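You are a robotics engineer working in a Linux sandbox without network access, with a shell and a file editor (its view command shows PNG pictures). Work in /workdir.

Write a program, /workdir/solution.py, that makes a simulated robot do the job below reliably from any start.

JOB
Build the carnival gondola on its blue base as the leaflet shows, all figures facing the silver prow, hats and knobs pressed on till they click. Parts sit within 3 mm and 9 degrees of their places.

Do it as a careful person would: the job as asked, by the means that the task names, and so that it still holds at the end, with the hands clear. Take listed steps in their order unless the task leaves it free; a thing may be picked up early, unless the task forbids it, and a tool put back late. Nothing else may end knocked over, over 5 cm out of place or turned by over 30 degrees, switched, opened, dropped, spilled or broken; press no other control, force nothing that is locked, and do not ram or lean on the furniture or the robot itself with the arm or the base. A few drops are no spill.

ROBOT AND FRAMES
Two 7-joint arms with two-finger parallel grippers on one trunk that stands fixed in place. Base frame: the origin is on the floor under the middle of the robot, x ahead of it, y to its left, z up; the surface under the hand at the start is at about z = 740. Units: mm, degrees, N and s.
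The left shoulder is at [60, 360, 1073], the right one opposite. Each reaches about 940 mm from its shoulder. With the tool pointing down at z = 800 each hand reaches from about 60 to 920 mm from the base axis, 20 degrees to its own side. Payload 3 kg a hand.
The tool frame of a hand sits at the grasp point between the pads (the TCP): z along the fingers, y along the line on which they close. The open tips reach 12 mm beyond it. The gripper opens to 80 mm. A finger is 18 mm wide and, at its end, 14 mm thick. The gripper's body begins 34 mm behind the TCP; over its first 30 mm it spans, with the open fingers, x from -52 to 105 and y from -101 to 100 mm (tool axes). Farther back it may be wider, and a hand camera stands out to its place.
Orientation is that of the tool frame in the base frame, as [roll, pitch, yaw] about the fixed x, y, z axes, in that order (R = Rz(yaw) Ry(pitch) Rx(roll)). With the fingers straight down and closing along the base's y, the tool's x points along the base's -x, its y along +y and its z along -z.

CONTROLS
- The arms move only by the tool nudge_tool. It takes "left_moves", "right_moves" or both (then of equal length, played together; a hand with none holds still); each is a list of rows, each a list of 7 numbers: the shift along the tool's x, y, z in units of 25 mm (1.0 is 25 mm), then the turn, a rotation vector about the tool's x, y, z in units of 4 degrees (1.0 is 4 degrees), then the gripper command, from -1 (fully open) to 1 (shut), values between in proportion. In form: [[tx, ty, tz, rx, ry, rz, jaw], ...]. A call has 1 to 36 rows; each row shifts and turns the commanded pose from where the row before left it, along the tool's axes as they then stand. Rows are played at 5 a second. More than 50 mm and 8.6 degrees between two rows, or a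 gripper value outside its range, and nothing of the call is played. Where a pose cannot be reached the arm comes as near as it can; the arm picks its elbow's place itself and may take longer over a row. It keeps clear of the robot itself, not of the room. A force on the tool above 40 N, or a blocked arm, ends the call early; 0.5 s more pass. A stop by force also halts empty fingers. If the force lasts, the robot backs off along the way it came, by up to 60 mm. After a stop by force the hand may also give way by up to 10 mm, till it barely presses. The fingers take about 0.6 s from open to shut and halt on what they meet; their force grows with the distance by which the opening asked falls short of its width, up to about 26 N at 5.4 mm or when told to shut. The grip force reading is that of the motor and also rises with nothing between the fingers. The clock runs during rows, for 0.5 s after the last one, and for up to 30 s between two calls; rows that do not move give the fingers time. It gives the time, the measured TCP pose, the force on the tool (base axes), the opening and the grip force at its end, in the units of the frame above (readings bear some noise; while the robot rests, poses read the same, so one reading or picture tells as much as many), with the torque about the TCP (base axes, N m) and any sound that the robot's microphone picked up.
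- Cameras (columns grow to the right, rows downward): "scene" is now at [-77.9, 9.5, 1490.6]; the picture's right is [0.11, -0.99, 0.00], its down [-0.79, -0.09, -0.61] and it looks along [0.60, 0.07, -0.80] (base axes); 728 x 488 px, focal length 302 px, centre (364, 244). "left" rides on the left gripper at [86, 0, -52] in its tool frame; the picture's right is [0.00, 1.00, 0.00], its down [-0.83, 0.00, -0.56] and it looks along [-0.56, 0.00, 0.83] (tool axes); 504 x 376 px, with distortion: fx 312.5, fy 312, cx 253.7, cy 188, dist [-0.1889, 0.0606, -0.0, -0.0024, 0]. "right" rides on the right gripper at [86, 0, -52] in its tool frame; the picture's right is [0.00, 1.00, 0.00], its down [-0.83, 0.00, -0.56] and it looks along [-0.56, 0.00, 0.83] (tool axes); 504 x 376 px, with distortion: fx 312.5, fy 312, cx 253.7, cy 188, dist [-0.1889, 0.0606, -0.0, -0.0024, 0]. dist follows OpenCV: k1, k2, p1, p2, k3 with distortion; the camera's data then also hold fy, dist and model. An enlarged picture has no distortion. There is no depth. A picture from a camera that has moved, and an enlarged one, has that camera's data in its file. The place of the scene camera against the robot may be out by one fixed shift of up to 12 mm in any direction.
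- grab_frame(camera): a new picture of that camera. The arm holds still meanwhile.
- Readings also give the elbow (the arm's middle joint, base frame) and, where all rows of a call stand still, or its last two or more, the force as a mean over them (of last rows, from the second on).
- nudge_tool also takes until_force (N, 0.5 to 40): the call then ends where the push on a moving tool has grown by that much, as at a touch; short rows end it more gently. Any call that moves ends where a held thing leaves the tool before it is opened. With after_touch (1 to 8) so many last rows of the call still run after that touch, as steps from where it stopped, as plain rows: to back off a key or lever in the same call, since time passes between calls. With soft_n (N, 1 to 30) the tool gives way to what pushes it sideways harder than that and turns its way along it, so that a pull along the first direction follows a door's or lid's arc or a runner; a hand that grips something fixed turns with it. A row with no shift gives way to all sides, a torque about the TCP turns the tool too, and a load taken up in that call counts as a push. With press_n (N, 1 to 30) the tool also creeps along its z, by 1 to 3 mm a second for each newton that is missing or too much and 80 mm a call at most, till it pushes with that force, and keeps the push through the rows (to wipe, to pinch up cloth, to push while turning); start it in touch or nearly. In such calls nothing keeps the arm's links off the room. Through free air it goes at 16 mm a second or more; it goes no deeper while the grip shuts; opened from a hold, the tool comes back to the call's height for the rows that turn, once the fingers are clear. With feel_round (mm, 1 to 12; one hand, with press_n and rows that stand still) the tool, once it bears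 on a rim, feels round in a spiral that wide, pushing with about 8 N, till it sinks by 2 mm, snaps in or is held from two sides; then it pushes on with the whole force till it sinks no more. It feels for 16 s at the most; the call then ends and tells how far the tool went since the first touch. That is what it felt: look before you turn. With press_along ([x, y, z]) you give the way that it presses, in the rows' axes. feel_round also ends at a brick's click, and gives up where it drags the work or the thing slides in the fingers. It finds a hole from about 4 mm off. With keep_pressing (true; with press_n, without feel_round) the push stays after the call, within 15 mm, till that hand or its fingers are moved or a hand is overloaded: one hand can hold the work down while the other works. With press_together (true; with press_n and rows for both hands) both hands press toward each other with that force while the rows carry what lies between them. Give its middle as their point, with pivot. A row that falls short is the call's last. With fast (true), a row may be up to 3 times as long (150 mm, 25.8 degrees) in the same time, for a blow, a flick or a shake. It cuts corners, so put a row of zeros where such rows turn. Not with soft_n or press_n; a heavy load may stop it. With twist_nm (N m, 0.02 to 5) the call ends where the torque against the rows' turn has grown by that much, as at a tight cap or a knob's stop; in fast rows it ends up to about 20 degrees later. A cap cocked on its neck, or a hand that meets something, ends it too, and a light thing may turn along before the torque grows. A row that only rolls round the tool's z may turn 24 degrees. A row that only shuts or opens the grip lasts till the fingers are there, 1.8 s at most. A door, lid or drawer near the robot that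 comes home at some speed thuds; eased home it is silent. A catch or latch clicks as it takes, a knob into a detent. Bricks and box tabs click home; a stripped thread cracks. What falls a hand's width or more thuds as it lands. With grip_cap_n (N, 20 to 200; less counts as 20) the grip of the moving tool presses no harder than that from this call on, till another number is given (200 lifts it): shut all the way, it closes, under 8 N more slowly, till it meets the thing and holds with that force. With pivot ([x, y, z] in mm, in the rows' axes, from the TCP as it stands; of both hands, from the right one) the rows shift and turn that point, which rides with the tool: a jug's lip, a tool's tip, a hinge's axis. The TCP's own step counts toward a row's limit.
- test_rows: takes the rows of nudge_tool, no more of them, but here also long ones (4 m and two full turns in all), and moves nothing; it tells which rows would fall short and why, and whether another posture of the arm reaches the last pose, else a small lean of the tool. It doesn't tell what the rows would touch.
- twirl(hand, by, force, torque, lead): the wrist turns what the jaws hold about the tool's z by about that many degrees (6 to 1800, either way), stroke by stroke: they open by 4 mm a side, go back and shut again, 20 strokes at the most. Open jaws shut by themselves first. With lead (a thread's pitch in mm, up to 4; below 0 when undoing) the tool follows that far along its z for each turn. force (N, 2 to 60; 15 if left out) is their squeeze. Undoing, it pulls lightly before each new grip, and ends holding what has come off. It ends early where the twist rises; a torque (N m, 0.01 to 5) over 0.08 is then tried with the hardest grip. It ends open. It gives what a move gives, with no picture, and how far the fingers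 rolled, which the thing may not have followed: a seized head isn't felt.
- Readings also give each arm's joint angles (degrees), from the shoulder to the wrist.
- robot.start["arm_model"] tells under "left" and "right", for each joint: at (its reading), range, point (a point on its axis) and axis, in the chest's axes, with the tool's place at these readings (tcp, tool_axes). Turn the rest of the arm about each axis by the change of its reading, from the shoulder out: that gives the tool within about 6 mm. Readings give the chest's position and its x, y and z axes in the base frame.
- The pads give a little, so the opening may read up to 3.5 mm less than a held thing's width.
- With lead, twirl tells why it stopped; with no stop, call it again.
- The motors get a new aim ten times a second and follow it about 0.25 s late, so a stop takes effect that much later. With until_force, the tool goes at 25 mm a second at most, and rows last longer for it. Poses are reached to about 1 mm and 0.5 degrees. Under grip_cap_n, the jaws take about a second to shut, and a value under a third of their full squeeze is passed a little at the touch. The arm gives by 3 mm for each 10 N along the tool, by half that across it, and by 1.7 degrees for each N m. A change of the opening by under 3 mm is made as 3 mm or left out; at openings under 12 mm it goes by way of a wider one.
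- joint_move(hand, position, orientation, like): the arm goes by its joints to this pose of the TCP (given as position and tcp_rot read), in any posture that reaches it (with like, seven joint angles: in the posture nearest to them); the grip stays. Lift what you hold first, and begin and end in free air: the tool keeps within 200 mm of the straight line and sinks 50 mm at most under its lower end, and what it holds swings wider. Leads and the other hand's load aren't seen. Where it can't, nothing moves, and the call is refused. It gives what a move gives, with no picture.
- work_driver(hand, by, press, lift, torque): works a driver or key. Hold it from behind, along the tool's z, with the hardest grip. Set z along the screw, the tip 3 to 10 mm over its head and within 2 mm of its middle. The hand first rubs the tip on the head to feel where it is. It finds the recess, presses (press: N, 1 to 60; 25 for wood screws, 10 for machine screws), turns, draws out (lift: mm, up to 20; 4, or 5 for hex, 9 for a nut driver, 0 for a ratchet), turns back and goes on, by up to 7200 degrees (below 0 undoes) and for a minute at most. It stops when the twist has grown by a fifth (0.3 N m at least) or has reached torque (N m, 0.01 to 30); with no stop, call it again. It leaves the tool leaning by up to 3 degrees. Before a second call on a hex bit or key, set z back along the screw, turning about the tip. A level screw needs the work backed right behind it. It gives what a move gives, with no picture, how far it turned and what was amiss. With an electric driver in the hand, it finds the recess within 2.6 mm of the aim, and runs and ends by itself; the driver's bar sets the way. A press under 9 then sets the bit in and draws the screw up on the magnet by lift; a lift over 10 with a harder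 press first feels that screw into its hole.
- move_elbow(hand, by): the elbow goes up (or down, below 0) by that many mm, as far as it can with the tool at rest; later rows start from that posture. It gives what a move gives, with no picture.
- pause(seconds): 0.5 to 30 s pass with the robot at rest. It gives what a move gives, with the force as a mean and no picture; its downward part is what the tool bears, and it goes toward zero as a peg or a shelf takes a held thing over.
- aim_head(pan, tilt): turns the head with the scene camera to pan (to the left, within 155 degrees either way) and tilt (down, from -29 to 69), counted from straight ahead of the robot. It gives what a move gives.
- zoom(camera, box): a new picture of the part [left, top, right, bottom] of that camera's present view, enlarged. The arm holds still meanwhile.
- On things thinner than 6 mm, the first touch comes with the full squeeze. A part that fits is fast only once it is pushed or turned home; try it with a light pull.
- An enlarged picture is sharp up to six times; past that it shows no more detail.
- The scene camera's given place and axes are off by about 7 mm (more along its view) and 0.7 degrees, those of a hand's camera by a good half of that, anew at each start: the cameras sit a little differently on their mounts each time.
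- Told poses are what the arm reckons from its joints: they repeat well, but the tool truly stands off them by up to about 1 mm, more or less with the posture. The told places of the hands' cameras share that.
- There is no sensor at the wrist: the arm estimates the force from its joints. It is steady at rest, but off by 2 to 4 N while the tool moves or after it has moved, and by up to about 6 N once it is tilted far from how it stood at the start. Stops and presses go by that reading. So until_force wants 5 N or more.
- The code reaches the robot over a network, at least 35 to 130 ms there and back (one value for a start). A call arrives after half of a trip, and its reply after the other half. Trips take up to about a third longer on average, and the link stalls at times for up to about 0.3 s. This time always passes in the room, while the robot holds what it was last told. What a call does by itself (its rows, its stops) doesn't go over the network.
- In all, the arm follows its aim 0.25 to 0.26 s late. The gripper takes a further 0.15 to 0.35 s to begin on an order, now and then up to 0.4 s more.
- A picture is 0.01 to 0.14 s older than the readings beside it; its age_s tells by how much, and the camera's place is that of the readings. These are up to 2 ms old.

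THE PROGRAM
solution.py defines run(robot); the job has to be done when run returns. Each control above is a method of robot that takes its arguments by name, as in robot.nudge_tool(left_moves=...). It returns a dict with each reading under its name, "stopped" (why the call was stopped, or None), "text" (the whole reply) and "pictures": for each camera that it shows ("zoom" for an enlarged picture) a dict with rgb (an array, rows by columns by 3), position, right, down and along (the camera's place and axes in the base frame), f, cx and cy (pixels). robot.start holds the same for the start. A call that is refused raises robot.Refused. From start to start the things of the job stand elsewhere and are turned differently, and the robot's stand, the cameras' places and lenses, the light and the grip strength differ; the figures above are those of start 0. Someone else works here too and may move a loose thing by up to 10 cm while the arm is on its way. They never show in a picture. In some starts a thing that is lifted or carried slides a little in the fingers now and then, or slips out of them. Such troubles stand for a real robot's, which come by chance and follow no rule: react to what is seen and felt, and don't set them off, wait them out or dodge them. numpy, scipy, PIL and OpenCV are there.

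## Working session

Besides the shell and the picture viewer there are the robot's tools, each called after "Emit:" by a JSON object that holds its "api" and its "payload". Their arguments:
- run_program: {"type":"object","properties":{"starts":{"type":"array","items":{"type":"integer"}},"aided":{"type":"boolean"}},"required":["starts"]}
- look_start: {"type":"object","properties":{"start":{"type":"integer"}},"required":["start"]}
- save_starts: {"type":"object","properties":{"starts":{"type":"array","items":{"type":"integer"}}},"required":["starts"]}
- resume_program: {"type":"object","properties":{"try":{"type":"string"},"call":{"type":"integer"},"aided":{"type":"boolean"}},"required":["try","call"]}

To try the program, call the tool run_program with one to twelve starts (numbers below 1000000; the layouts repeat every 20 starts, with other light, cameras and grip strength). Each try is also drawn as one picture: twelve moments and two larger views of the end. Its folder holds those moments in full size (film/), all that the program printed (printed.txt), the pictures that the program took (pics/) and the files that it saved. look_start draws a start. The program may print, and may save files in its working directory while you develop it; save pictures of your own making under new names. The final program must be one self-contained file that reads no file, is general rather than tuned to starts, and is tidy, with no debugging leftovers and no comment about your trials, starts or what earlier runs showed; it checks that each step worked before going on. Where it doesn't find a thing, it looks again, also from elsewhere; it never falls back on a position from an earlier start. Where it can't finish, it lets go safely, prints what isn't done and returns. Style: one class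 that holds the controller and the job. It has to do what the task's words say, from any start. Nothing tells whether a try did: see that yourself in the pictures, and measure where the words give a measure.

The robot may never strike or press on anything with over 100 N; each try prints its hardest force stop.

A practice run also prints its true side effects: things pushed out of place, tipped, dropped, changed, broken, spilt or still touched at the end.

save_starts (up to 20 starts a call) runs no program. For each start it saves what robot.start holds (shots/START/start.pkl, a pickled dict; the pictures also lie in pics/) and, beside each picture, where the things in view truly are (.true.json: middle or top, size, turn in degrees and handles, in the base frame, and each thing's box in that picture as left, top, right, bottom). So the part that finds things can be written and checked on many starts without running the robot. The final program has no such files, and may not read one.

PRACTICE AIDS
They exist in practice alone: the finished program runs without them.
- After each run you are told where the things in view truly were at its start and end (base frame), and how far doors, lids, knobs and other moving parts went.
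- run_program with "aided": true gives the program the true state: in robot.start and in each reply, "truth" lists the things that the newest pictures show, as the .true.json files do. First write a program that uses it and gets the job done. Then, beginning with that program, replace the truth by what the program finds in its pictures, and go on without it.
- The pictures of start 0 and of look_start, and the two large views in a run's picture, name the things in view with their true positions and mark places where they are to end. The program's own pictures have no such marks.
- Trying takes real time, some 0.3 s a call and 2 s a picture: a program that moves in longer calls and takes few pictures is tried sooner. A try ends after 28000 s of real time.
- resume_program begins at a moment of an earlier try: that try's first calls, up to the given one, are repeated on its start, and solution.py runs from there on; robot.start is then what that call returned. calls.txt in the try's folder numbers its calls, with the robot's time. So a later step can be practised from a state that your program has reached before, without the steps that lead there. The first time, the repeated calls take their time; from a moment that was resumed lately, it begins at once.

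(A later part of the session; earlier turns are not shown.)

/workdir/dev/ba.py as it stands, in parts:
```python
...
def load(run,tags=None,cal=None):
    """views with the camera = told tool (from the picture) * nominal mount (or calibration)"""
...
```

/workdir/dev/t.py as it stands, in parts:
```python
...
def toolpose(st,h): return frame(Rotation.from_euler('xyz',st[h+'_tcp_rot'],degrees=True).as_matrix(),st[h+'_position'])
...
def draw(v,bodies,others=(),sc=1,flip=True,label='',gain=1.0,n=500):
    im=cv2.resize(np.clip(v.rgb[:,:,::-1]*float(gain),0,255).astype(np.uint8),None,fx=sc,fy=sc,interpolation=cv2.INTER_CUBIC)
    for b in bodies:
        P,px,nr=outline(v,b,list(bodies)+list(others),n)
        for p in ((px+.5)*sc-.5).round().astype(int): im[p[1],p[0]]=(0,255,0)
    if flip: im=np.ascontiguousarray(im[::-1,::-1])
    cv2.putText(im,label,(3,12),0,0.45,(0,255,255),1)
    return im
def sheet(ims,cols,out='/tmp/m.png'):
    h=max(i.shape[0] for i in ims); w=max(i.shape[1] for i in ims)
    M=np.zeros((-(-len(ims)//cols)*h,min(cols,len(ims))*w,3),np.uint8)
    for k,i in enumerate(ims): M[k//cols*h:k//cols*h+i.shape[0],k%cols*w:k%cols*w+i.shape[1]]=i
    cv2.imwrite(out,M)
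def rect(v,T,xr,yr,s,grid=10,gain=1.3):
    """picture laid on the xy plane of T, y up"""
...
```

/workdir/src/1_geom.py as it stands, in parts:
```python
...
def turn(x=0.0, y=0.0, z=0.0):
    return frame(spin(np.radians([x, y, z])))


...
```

```bash
cd /workdir; grep -v "^   " runs/008_start2/printed.txt | awk '/=====/{print; n=0; next} {n++; if(n==4||n==5||/stop|refus|no ik|\[.[a-z]/||0) print}' | cut -c1-220; cat > /tmp/b.py <<'E'
exec(open('/workdir/dev/ba.py').read())
cal=pickle.load(open('dev/cal.pkl','rb'))
V=load('008_start2',None,cal); ims=[]
for v in V:
    if v.tag.endswith('side'):
        T=toolpose(v.st,'left' if v.hand=='right' else 'right')
        R=turn(x=-90) if 'seat' not in v.tag else turn(z=90)@turn(x=-90)
        ims.append(rect(v,T@R,(-30,50) if 'oar' in v.tag else (-25,25),(-95,25),5,10,1.6))
cv2.imwrite('/tmp/m.png',np.hstack(ims[:6]))
sheet([draw(v,[],gain=1.8,label=v.tag) for v in V if 'under' in v.tag or v.tag in('comb foot','curl foot','pole foot','lantern foot','seat foot','hull own')],4,'/tmp/m2.png')
E
python3 /tmp/b.py
```

```text
===== comb
go right [ 582.9 -272.2  816.8] err [-0.1 -0.2 -0.2] [-0.1  0.1 -0.1] None 13.1 [-2.0, -0.4, -0.2] 3.9 42.0 []
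go right [ 582.9 -272.1  837. ] err [-0.1 -0.1  0. ] [ 0.1  0.1 -0.1] None 14.7 [-0.1, -1.7, -0.7] 3.9 42.2 []
===== curl
go right [ 522.8 -261.3  805.5] err [-0.2 -0.3 -0.5] [-0.1 -0.1 -0.1] None 38.0 [-2.3, -1.4, 0.4] 3.9 42.0 []
go right [ 522.9 -261.2  826.4] err [-0.1 -0.2  0.4] [-0.  -0.1 -0.1] None 39.6 [-0.7, -1.6, 0.0] 3.9 42.2 []
===== oar
go right [ 462.9 -284.2  808. ] err [-0.1 -0.2  0. ] [-0.1  0.1  0. ] None 63.0 [-0.3, -0.5, -0.4] 3.9 42.0 []
go right [ 462.6 -284.1  827.9] err [-0.4 -0.1 -0.1] [-0.1  0.1  0.1] None 64.6 [-1.0, -1.0, 0.0] 3.9 41.7 []
===== pole
go right [ 468.3 -365.2  845.1] err [ 0.3 -0.2  0.1] [-0.   0.1  0. ] None 89.3 [-0.1, -0.6, -0.2] 11.0 41.8 []
go right [ 468.1 -365.2  864.7] err [ 0.1 -0.2 -0.3] [-0.   0.1  0. ] None 91.0 [0.2, -0.2, -0.8] 11.0 41.9 []
===== lantern
go right [ 615.2 -317.6  790.1] err [0.2 0.4 0.1] [ 0.1  0.1 -0. ] None 112.7 [-2.1, -1.6, -0.7] 13.3 41.8 []
go right [ 614.4 -317.7  810.5] err [-0.6  0.3  0.5] [ 0.1  0.1 -0. ] None 114.3 [-1.9, -1.6, -1.3] 13.3 41.8 []
===== man
go left [327.8 160.6 789.6] err [-0.2 -0.4 -0.4] [-0.1  0.1 -0.2] None 143.3 [0.0, 0.5, -0.2] 15.2 41.4 []
go left [327.7 161.4 810. ] err [-0.3  0.4  0. ] [-0.1  0.1 -0.2] None 144.9 [-0.4, 1.7, -1.3] 15.2 42.1 []
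===== straw
go left [600.1 244.  765.6] err [ 0.1  0.  -0.4] [-0. -0.  0.] None 173.9 [0.1, -0.7, 1.6] 13.8 42.5 []
go left [599.9 244.1 785.6] err [-0.1  0.1 -0.4] [-0. -0.  0.] None 175.6 [0.6, -0.4, -1.2] 13.8 41.7 []
===== black
go left [533.  333.3 769.6] err [0.  0.3 1.1] [-0.  -0.1 -0. ] None 204.2 [-0.8, 1.3, 1.5] 11.5 42.1 []
go left [532.6 333.4 788.9] err [-0.4  0.4  0.4] [-0.  -0.1 -0. ] None 205.8 [-0.3, 0.4, -0.8] 11.5 42.1 []
go left [533.2 332.8 769.9] err [ 0.2 -0.2  0.9] [ 0.1 -0.1 -0.2] stopped in row 10 (left hand): the force on the tool passed its limit at 40 N (the readings are from after the stop); the commanded pose is now the measur
go left [533.2 332.8 769.9] err [ 0.2 -0.2  0.9] [ 0.1 -0.1 -0.2] None 227.3 [-0.1, 0.7, 0.8] 36.3 0.1 ['stops so far: 1, the hardest at 40 N']
go left [532.4 333.6 919. ] err [-0.6  0.6  0.5] [ 0.1 -0.1 -0.2] None 228.9 [1.2, -1.0, -2.5] 36.3 0.1 ['stops so far: 1, the hardest at 40 N']
===== seat
jm left [418.  305.3 936.2] err [-0.3 -0.1  0.2] [ 0.1 -0.2 -0.1] None 230.2 [0.2, 1.2, -1.1] 36.3 0.2 ['stops so far: 1, the hardest at 40 N']
go left [418.4 305.  806. ] err [ 0.1 -0.4  5. ] [-0.  -0.1 -0.1] stopped in row 5 (left hand): the force on the tool passed its limit at 120 N (the readings are from after the stop); the commanded pose is now the measur
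go left [419.9 305.5 806.5] err [ 1.6  0.1 20.5] [-1.31 -1.09 -0.71] stopped in row 4 (left hand): the force on the tool passed its limit at 42 N (the readings are from after the stop); the commanded pose is now the meas
go left [419.5 305.4 806.7] err [ 1.2  0.  20.7] [-1.21 -0.99 -0.71] None 235.5 [-1.4, -0.1, -0.3] 0.0 29.6 ['stops so far: 3, the hardest at 120 N']
go left [419.2 305.1 827.1] err [ 0.9 -0.3 21.1] [-1.21 -0.99 -0.71] None 237.1 [0.7, 1.3, -2.2] 0.0 30.1 ['stops so far: 3, the hardest at 120 N']
go left [ 415.1  302.1 1007. ] err [-3.2 -3.3 21. ] [-1.21 -1.09 -0.71] None 238.9 [2.0, 1.6, -1.8] 0.0 29.6 ['stops so far: 3, the hardest at 120 N']
jm left [ 500.3  129.9 1039.5] err [ 0.3 -0.1 -0.5] [ 0.1 -0.1  0. ] None 241.2 [1.3, 0.5, -0.5] 0.0 29.6 ['stops so far: 3, the hardest at 120 N']
jm left [ 500.1  129.9 1039.6] err [ 0.1 -0.1 -0.4] [ 0.14  0.1  -0.08] None 245.0 [0.8, -2.2, 1.4] 0.0 29.8 ['stops so far: 3, the hardest at 120 N']
jm left [418.3 305.5 986.5] err [0.  0.1 0.5] [ 0.1 -0.2  0. ] None 250.0 [-0.7, 0.0, -2.2] 0.0 29.8 ['stops so far: 3, the hardest at 120 N']
go left [418.2 305.2 806.4] err [-0.1 -0.2  0.4] [ 0.1 -0.1  0. ] None 251.8 [-1.2, 0.0, 4.0] 0.0 29.8 ['stops so far: 3, the hardest at 120 N']
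go left [418.1 305.2 806.5] err [-0.2 -0.2 20. ] [ 0.1 -0.2  0. ] stopped in row 3 (left hand): the force on the tool changed by as much as was asked; the commanded pose now lies on the row's line, as far along as the to
go left [418.1 305.1 806.4] err [-0.2 -0.3 19.9] [ 0.1 -0.2  0. ] None 254.4 [0.1, 1.4, 0.1] 23.9 0.1 ['stops so far: 3, the hardest at 120 N']
go left [418.7 305.2 956.6] err [ 0.4 -0.2 20.6] [ 0.1 -0.3  0. ] None 256.0 [0.1, -1.4, 1.0] 23.9 0.1 ['stops so far: 3, the hardest at 120 N']
jm left [395.8 -20.5 922.8] err [-0.2 -0.5 -0.2] [ 0.2 -0.1  0.2] None 257.9 [0.0, 0.4, 0.4] 23.9 0.2 ['stops so far: 3, the hardest at 120 N']
go left [395.7 -19.3 787.4] err [-0.3  0.7 -0.6] [-0.1 -0.1  0.1] None 259.7 [-0.5, -0.1, -0.9] 69.7 0.1 ['stops so far: 3, the hardest at 120 N']
go left [395.7 -19.6 772.9] err [-0.3  0.4 -0.1] [-0.1 -0.1  0.1] None 261.1 [1.5, -0.3, -2.0] 69.7 0.1 ['stops so far: 3, the hardest at 120 N']
go left [395.6 -19.5 772.8] err [-0.4  0.5 -0.2] [ 0.  -0.1  0.1] None 262.6 [0.8, -0.6, -1.2] 49.5 41.8 ['stops so far: 3, the hardest at 120 N']
go left [395.8 -19.8 922.8] err [-0.2  0.2 -0.2] [ 0.  -0.1  0.1] None 265.2 [0.7, 0.0, -1.2] 49.5 41.8 ['stops so far: 3, the hardest at 120 N']
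jm right [ 449.9 -380.  1050.1] err [-0.1  0.   0.1] [ 0.2 -0.2  0. ] None 268.7 [0.0, -1.0, -1.0] 35.4 0.2 ['stops so far: 3, the hardest at 120 N']
jm left [ 560.3  130.3 1050.1] err [0.3 0.3 0.1] [ 0.2   0.15 -0.13] None 270.7 [-0.7, -0.4, -0.8] 49.5 41.9 ['stops so far: 3, the hardest at 120 N']
jm right [ 560.2 -127.8 1076. ] err [0.2  0.24 0.4 ] [ 0.03 -0.    0.23] None 274.1 [-0.3, -4.1, -1.6] 35.4 0.0 ['stops so far: 3, the hardest at 120 N']
```

View /tmp/m.png

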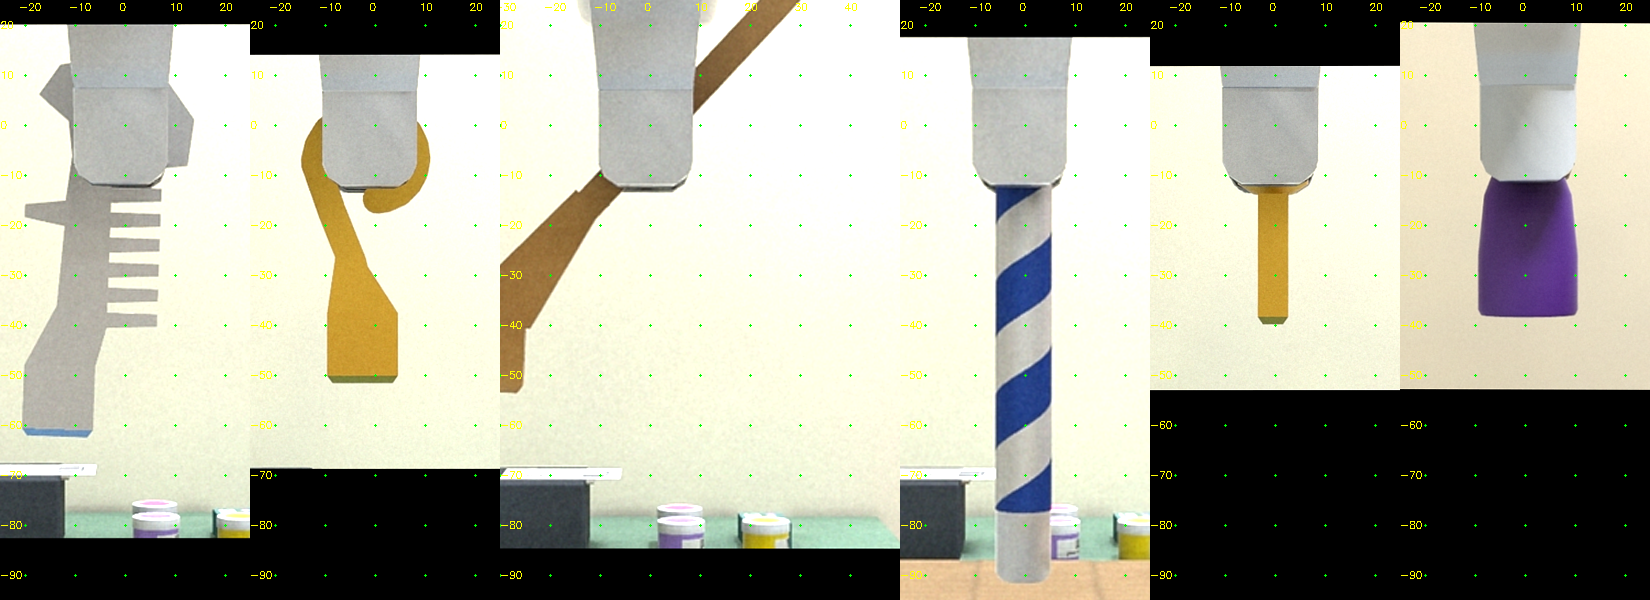

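View /tmp/m2.png

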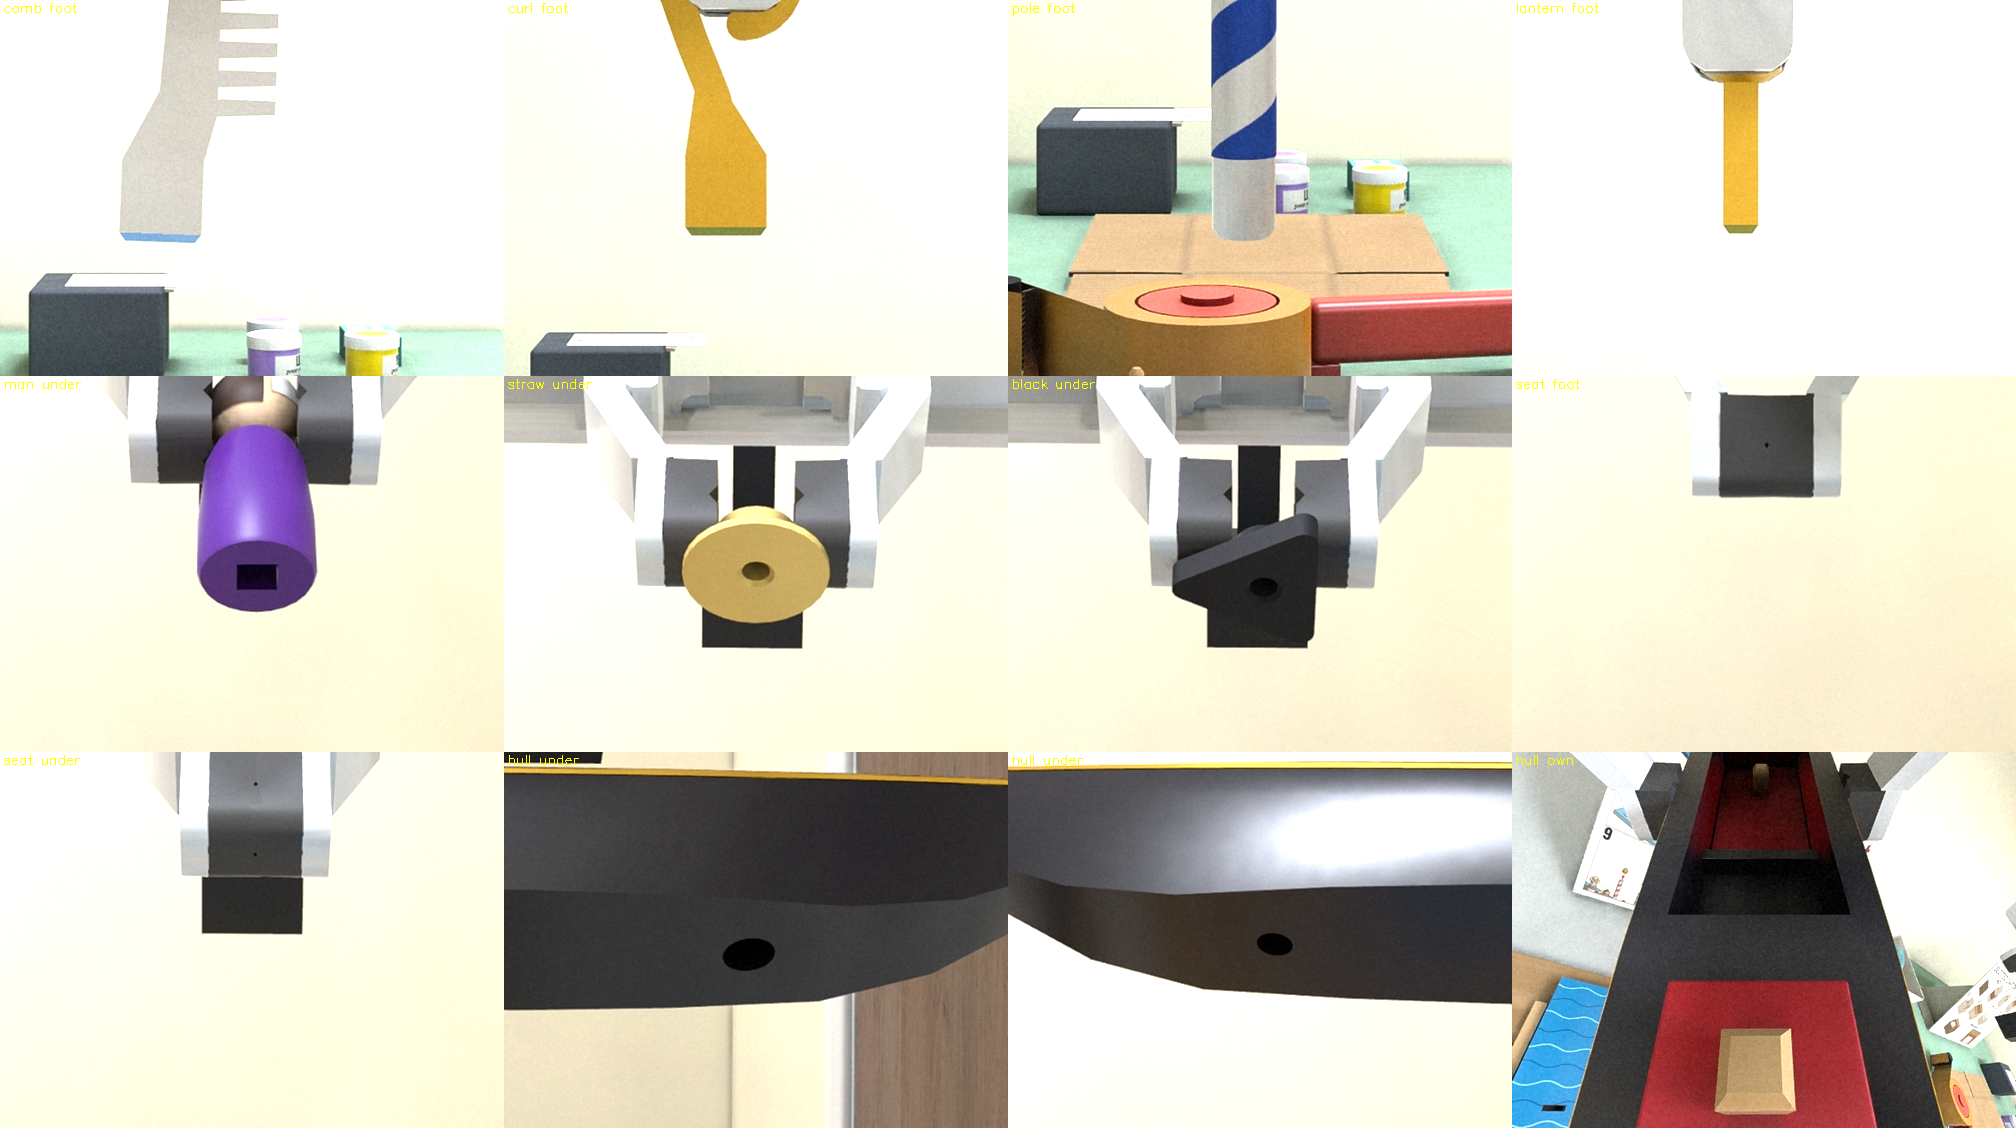

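```bash
cd /workdir && ls -la . src dev runs && cat src/1_geom.py
```

```text
.:
total 64
drwxr-xr-x  8 agent agent  4096 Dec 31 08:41 .
drwxr-xr-x 22 root  root   4096 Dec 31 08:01 ..
drwxr-xr-x  2 agent agent  4096 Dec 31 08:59 dev
-rw-r--r--  1 agent agent   705 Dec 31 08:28 mont.py
drwxr-xr-x  2 agent agent  4096 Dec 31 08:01 pics
drwxr-xr-x 11 agent agent  4096 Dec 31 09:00 runs
drwxr-xr-x 22 agent agent  4096 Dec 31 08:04 shots
-rw-r--r--  1 agent agent 23914 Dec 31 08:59 solution.py
drwxr-xr-x  2 agent agent  4096 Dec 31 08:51 src
drwxr-xr-x  3 agent agent  4096 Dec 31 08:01 start0

dev:
total 36
drwxr-xr-x 2 agent agent 4096 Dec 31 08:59 .
drwxr-xr-x 8 agent agent 4096 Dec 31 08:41 ..
-rw-r--r-- 1 agent agent 5567 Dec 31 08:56 ba.py
-rw-r--r-- 1 agent agent 1629 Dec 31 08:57 cal.pkl
-rw-r--r-- 1 agent agent 3564 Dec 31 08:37 exp0.py
-rw-r--r-- 1 agent agent 2506 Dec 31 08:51 exp1.py
-rw-r--r-- 1 agent agent 2924 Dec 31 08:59 fit_hull_finger.py
-rw-r--r-- 1 agent agent 2125 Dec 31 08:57 t.py

runs:
total 44
drwxr-xr-x 11 agent agent 4096 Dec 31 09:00 .
drwxr-xr-x  8 agent agent 4096 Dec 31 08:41 ..
drwxr-xr-x  4 agent agent 4096 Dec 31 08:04 002_start0
drwxr-xr-x  4 agent agent 4096 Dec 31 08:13 003_start2
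drwxr-xr-x  4 agent agent 4096 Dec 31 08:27 004_start2
drwxr-xr-x  4 agent agent 4096 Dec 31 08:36 005_start2
drwxr-xr-x  4 agent agent 4096 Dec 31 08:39 006_start2
drwxr-xr-x  4 agent agent 4096 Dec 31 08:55 007_start2
drwxr-xr-x  4 agent agent 4096 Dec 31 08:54 007_start22
drwxr-xr-x  4 agent agent 4096 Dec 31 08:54 007_start6
drwxr-xr-x  4 agent agent 4096 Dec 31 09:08 008_start2

src:
total 32
drwxr-xr-x 2 agent agent 4096 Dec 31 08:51 .
drwxr-xr-x 8 agent agent 4096 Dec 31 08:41 ..
-rw-r--r-- 1 agent agent 7119 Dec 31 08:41 1_geom.py
-rw-r--r-- 1 agent agent 8889 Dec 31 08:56 3_vision.py
-rw-r--r-- 1 agent agent 3120 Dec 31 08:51 4_arm.py
"""Builds the carnival gondola with two arms.

Every part has a mesh. Parts are found, and measured in the fingers and over their seats, by fitting
these meshes to the edges in the pictures. Poses are 4 x 4 matrices, lengths are in mm. A part's frame
has its origin at the middle of its foot, z up and x toward the prow.
"""
import itertools
from types import SimpleNamespace as Record

import cv2
import numpy as np
from scipy.spatial import ConvexHull
from scipy.spatial.transform import Rotation

# ---------------------------------------------------------------------------------------- geometry

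UP = np.array([0.0, 0.0, 1.0])


def unit(v):
    v = np.asarray(v, float)
    return v / np.maximum(np.linalg.norm(v, axis=-1, keepdims=True), 1e-12)


def frame(rotation=np.eye(3), origin=(0, 0, 0)):
    pose = np.eye(4)
    pose[:3, :3], pose[:3, 3] = rotation, origin
    return pose


def shift(x=0.0, y=0.0, z=0.0):
    return frame(origin=(x, y, z))


def spin(vector):
    """The rotation matrix of a rotation vector in radians."""
    return cv2.Rodrigues(np.asarray(vector, float))[0]


def turn(x=0.0, y=0.0, z=0.0):
    return frame(spin(np.radians([x, y, z])))


def inv(pose):
    return frame(pose[:3, :3].T, -pose[:3, :3].T @ pose[:3, 3])


def apply(pose, points):
    return np.asarray(points, float) @ pose[:3, :3].T + pose[:3, 3]


def turn_between(a, b):
    """The rotation vector, in a's axes and in radians, that leads from a to b."""
    return Rotation.from_matrix(a[:3, :3].T @ b[:3, :3]).as_rotvec()


def angle(u, v):
    return np.degrees(np.arccos(np.clip(unit(u) @ unit(v), -1, 1)))


def gap(a, b):
    """The distance and the angle between two poses."""
    cosine = (np.trace(a[:3, :3].T @ b[:3, :3]) - 1) / 2
    return np.linalg.norm(a[:3, 3] - b[:3, 3]), np.degrees(np.arccos(np.clip(cosine, -1, 1)))


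def line(a, b, mm, degrees):
    """Poses on the straight way from a (left out) to b, no farther apart than given."""
    distance, rotation = gap(a, b)
    count = max(1, int(np.ceil(max(distance / mm, rotation / degrees) - 1e-6)))
    vector = turn_between(a, b)
    return [frame(a[:3, :3] @ spin(vector * s), a[:3, 3] + (b[:3, 3] - a[:3, 3]) * s)
            for s in np.arange(1, count + 1) / count]


def twisted(pose, twist, centre):
    """The pose, turned about a centre by twist[3:] and shifted by twist[:3]."""
    rotation = spin(twist[3:])
    return frame(rotation, centre - rotation @ centre + twist[:3]) @ pose


# ------------------------------------------------------------------------------------------ meshes
# A shell is a list of (triangle, paint); triangles run counter-clockwise as seen from outside.


def cross2(a, b):
    return a[..., 0] * b[..., 1] - a[..., 1] * b[..., 0]


def cap(outline, paint):
    """Fills a flat outline by clipping its ears."""
    points = np.asarray(outline, float)
    normal = np.cross(points, np.roll(points, -1, 0)).sum(0)
    if np.linalg.norm(normal) < 1e-9:
        return []
    along = unit(points[1] - points[0])
    flat = points @ np.array([along, np.cross(unit(normal), along)]).T
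    left, shell = list(range(len(points))), []
    while len(left) > 2:
        for i in range(len(left)):
            ear = [left[i - 2], left[i - 1], left[i]]
            a, b, c = flat[ear]
            rest = flat[[k for k in left if k not in ear]]
            sides = [cross2(q - p, rest - p) > -1e-9 for p, q in ((a, b), (b, c), (c, a))]
            if cross2(b - a, c - b) > 1e-9 and not np.all(sides, 0).any():
                break
        shell.append((points[ear], paint))
        left.remove(ear[1])
    return shell


def loft(rings, paint, closed=True):
    """Skins rings of equal length, from the lowest up. paint is a name or a function of the place."""
    rings = np.asarray(rings, float)
    paint_at = paint if callable(paint) else lambda point: paint
    shell = []
    for low, high in zip(rings, rings[1:]):
        for i in range(len(low)):
            quad = np.array([low[i - 1], low[i], high[i], high[i - 1]])
            shell += [(quad[corners], paint_at(quad.mean(0))) for corners in ([0, 1, 2], [0, 2, 3])]
    if closed:
        shell += cap(rings[0][::-1], paint_at(rings[0].mean(0))) + cap(rings[-1], paint_at(rings[-1].mean(0)))
    return shell


def circle(radius, z, x=0.0, y=0.0, sides=24):
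    turns = np.arange(sides) * 2 * np.pi / sides
    return np.c_[x + radius * np.cos(turns), y + radius * np.sin(turns), np.full(sides, z)]


def oblong(length, width, z, x=0.0, y=0.0):
    return np.array([[x + i * length / 2, y + j * width / 2, z] for i, j in ((1, 1), (-1, 1), (-1, -1), (1, -1))])


def lathe(profile, paint, x=0.0, y=0.0):
    return loft([circle(radius, z, x, y) for radius, z in profile], paint)


def post(profile, paint, x=0.0, y=0.0):
    return loft([oblong(length, width, z, x, y) for length, width, z in profile], paint)


def block(length, width, low, high, paint, x=0.0, y=0.0):
    return post([(length, width, low), (length, width, high)], paint, x, y)


def placed(pose, shell):
    return [(apply(pose, triangle), paint) for triangle, paint in shell]


def plate(outline, thickness, paint):
    """An upright plate whose outline is given counter-clockwise as (x, z)."""
    rings = [[(x, y, z) for x, z in outline] for y in (thickness / 2, -thickness / 2)]
    return loft(rings, paint)


def opening(outline):
    """The mouth of a hole, as a dark patch on the face it is cut in."""
    return cap(np.asarray(outline) + 0.01 * UP, "hole")


def mesh(shell, spacing=2.0):
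    """Indexes a shell: its edges with the faces beside them, and points strewn over its surface."""
    triangles = np.array([triangle for triangle, _ in shell])
    normals = np.cross(triangles[:, 1] - triangles[:, 0], triangles[:, 2] - triangles[:, 0])
    areas = np.linalg.norm(normals, axis=1) / 2
    real = areas > 1e-7
    triangles, normals, areas = triangles[real], unit(normals[real]), areas[real]
    paints = np.array([paint for _, paint in shell])[real]
    corners, faces = np.unique(triangles.reshape(-1, 3).round(5) + 0.0, axis=0, return_inverse=True)
    faces = faces.reshape(-1, 3)
    beside = {}
    for face, (a, b, c) in enumerate(faces):
        for edge in ((a, b), (b, c), (c, a)):
            beside.setdefault((min(edge), max(edge)), []).append(face)
    sides = np.array([(pair[0], pair[-1]) for pair in beside.values()])
    one, other = sides.T
    sharp = (one == other) | (paints[one] != paints[other]) | ((normals[one] * normals[other]).sum(1) < 0.62)
    random = np.random.default_rng(0)
    count = int(areas.sum() / spacing ** 2)
    strewn = np.searchsorted(np.cumsum(areas), (random.permutation(count) + 0.5) / count * areas.sum())
    skin = np.einsum("nk,nkd->nd", random.dirichlet([1, 1, 1], count), triangles[strewn])
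    middle = (corners.min(0) + corners.max(0)) / 2
    return Record(corners=corners, faces=faces, normals=normals, paints=paints, edges=np.array(list(beside)),
                  sides=sides, sharp=sharp, skin=skin, skin_faces=strewn, middle=middle,
                  radius=np.linalg.norm(corners - middle, axis=1).max())
```

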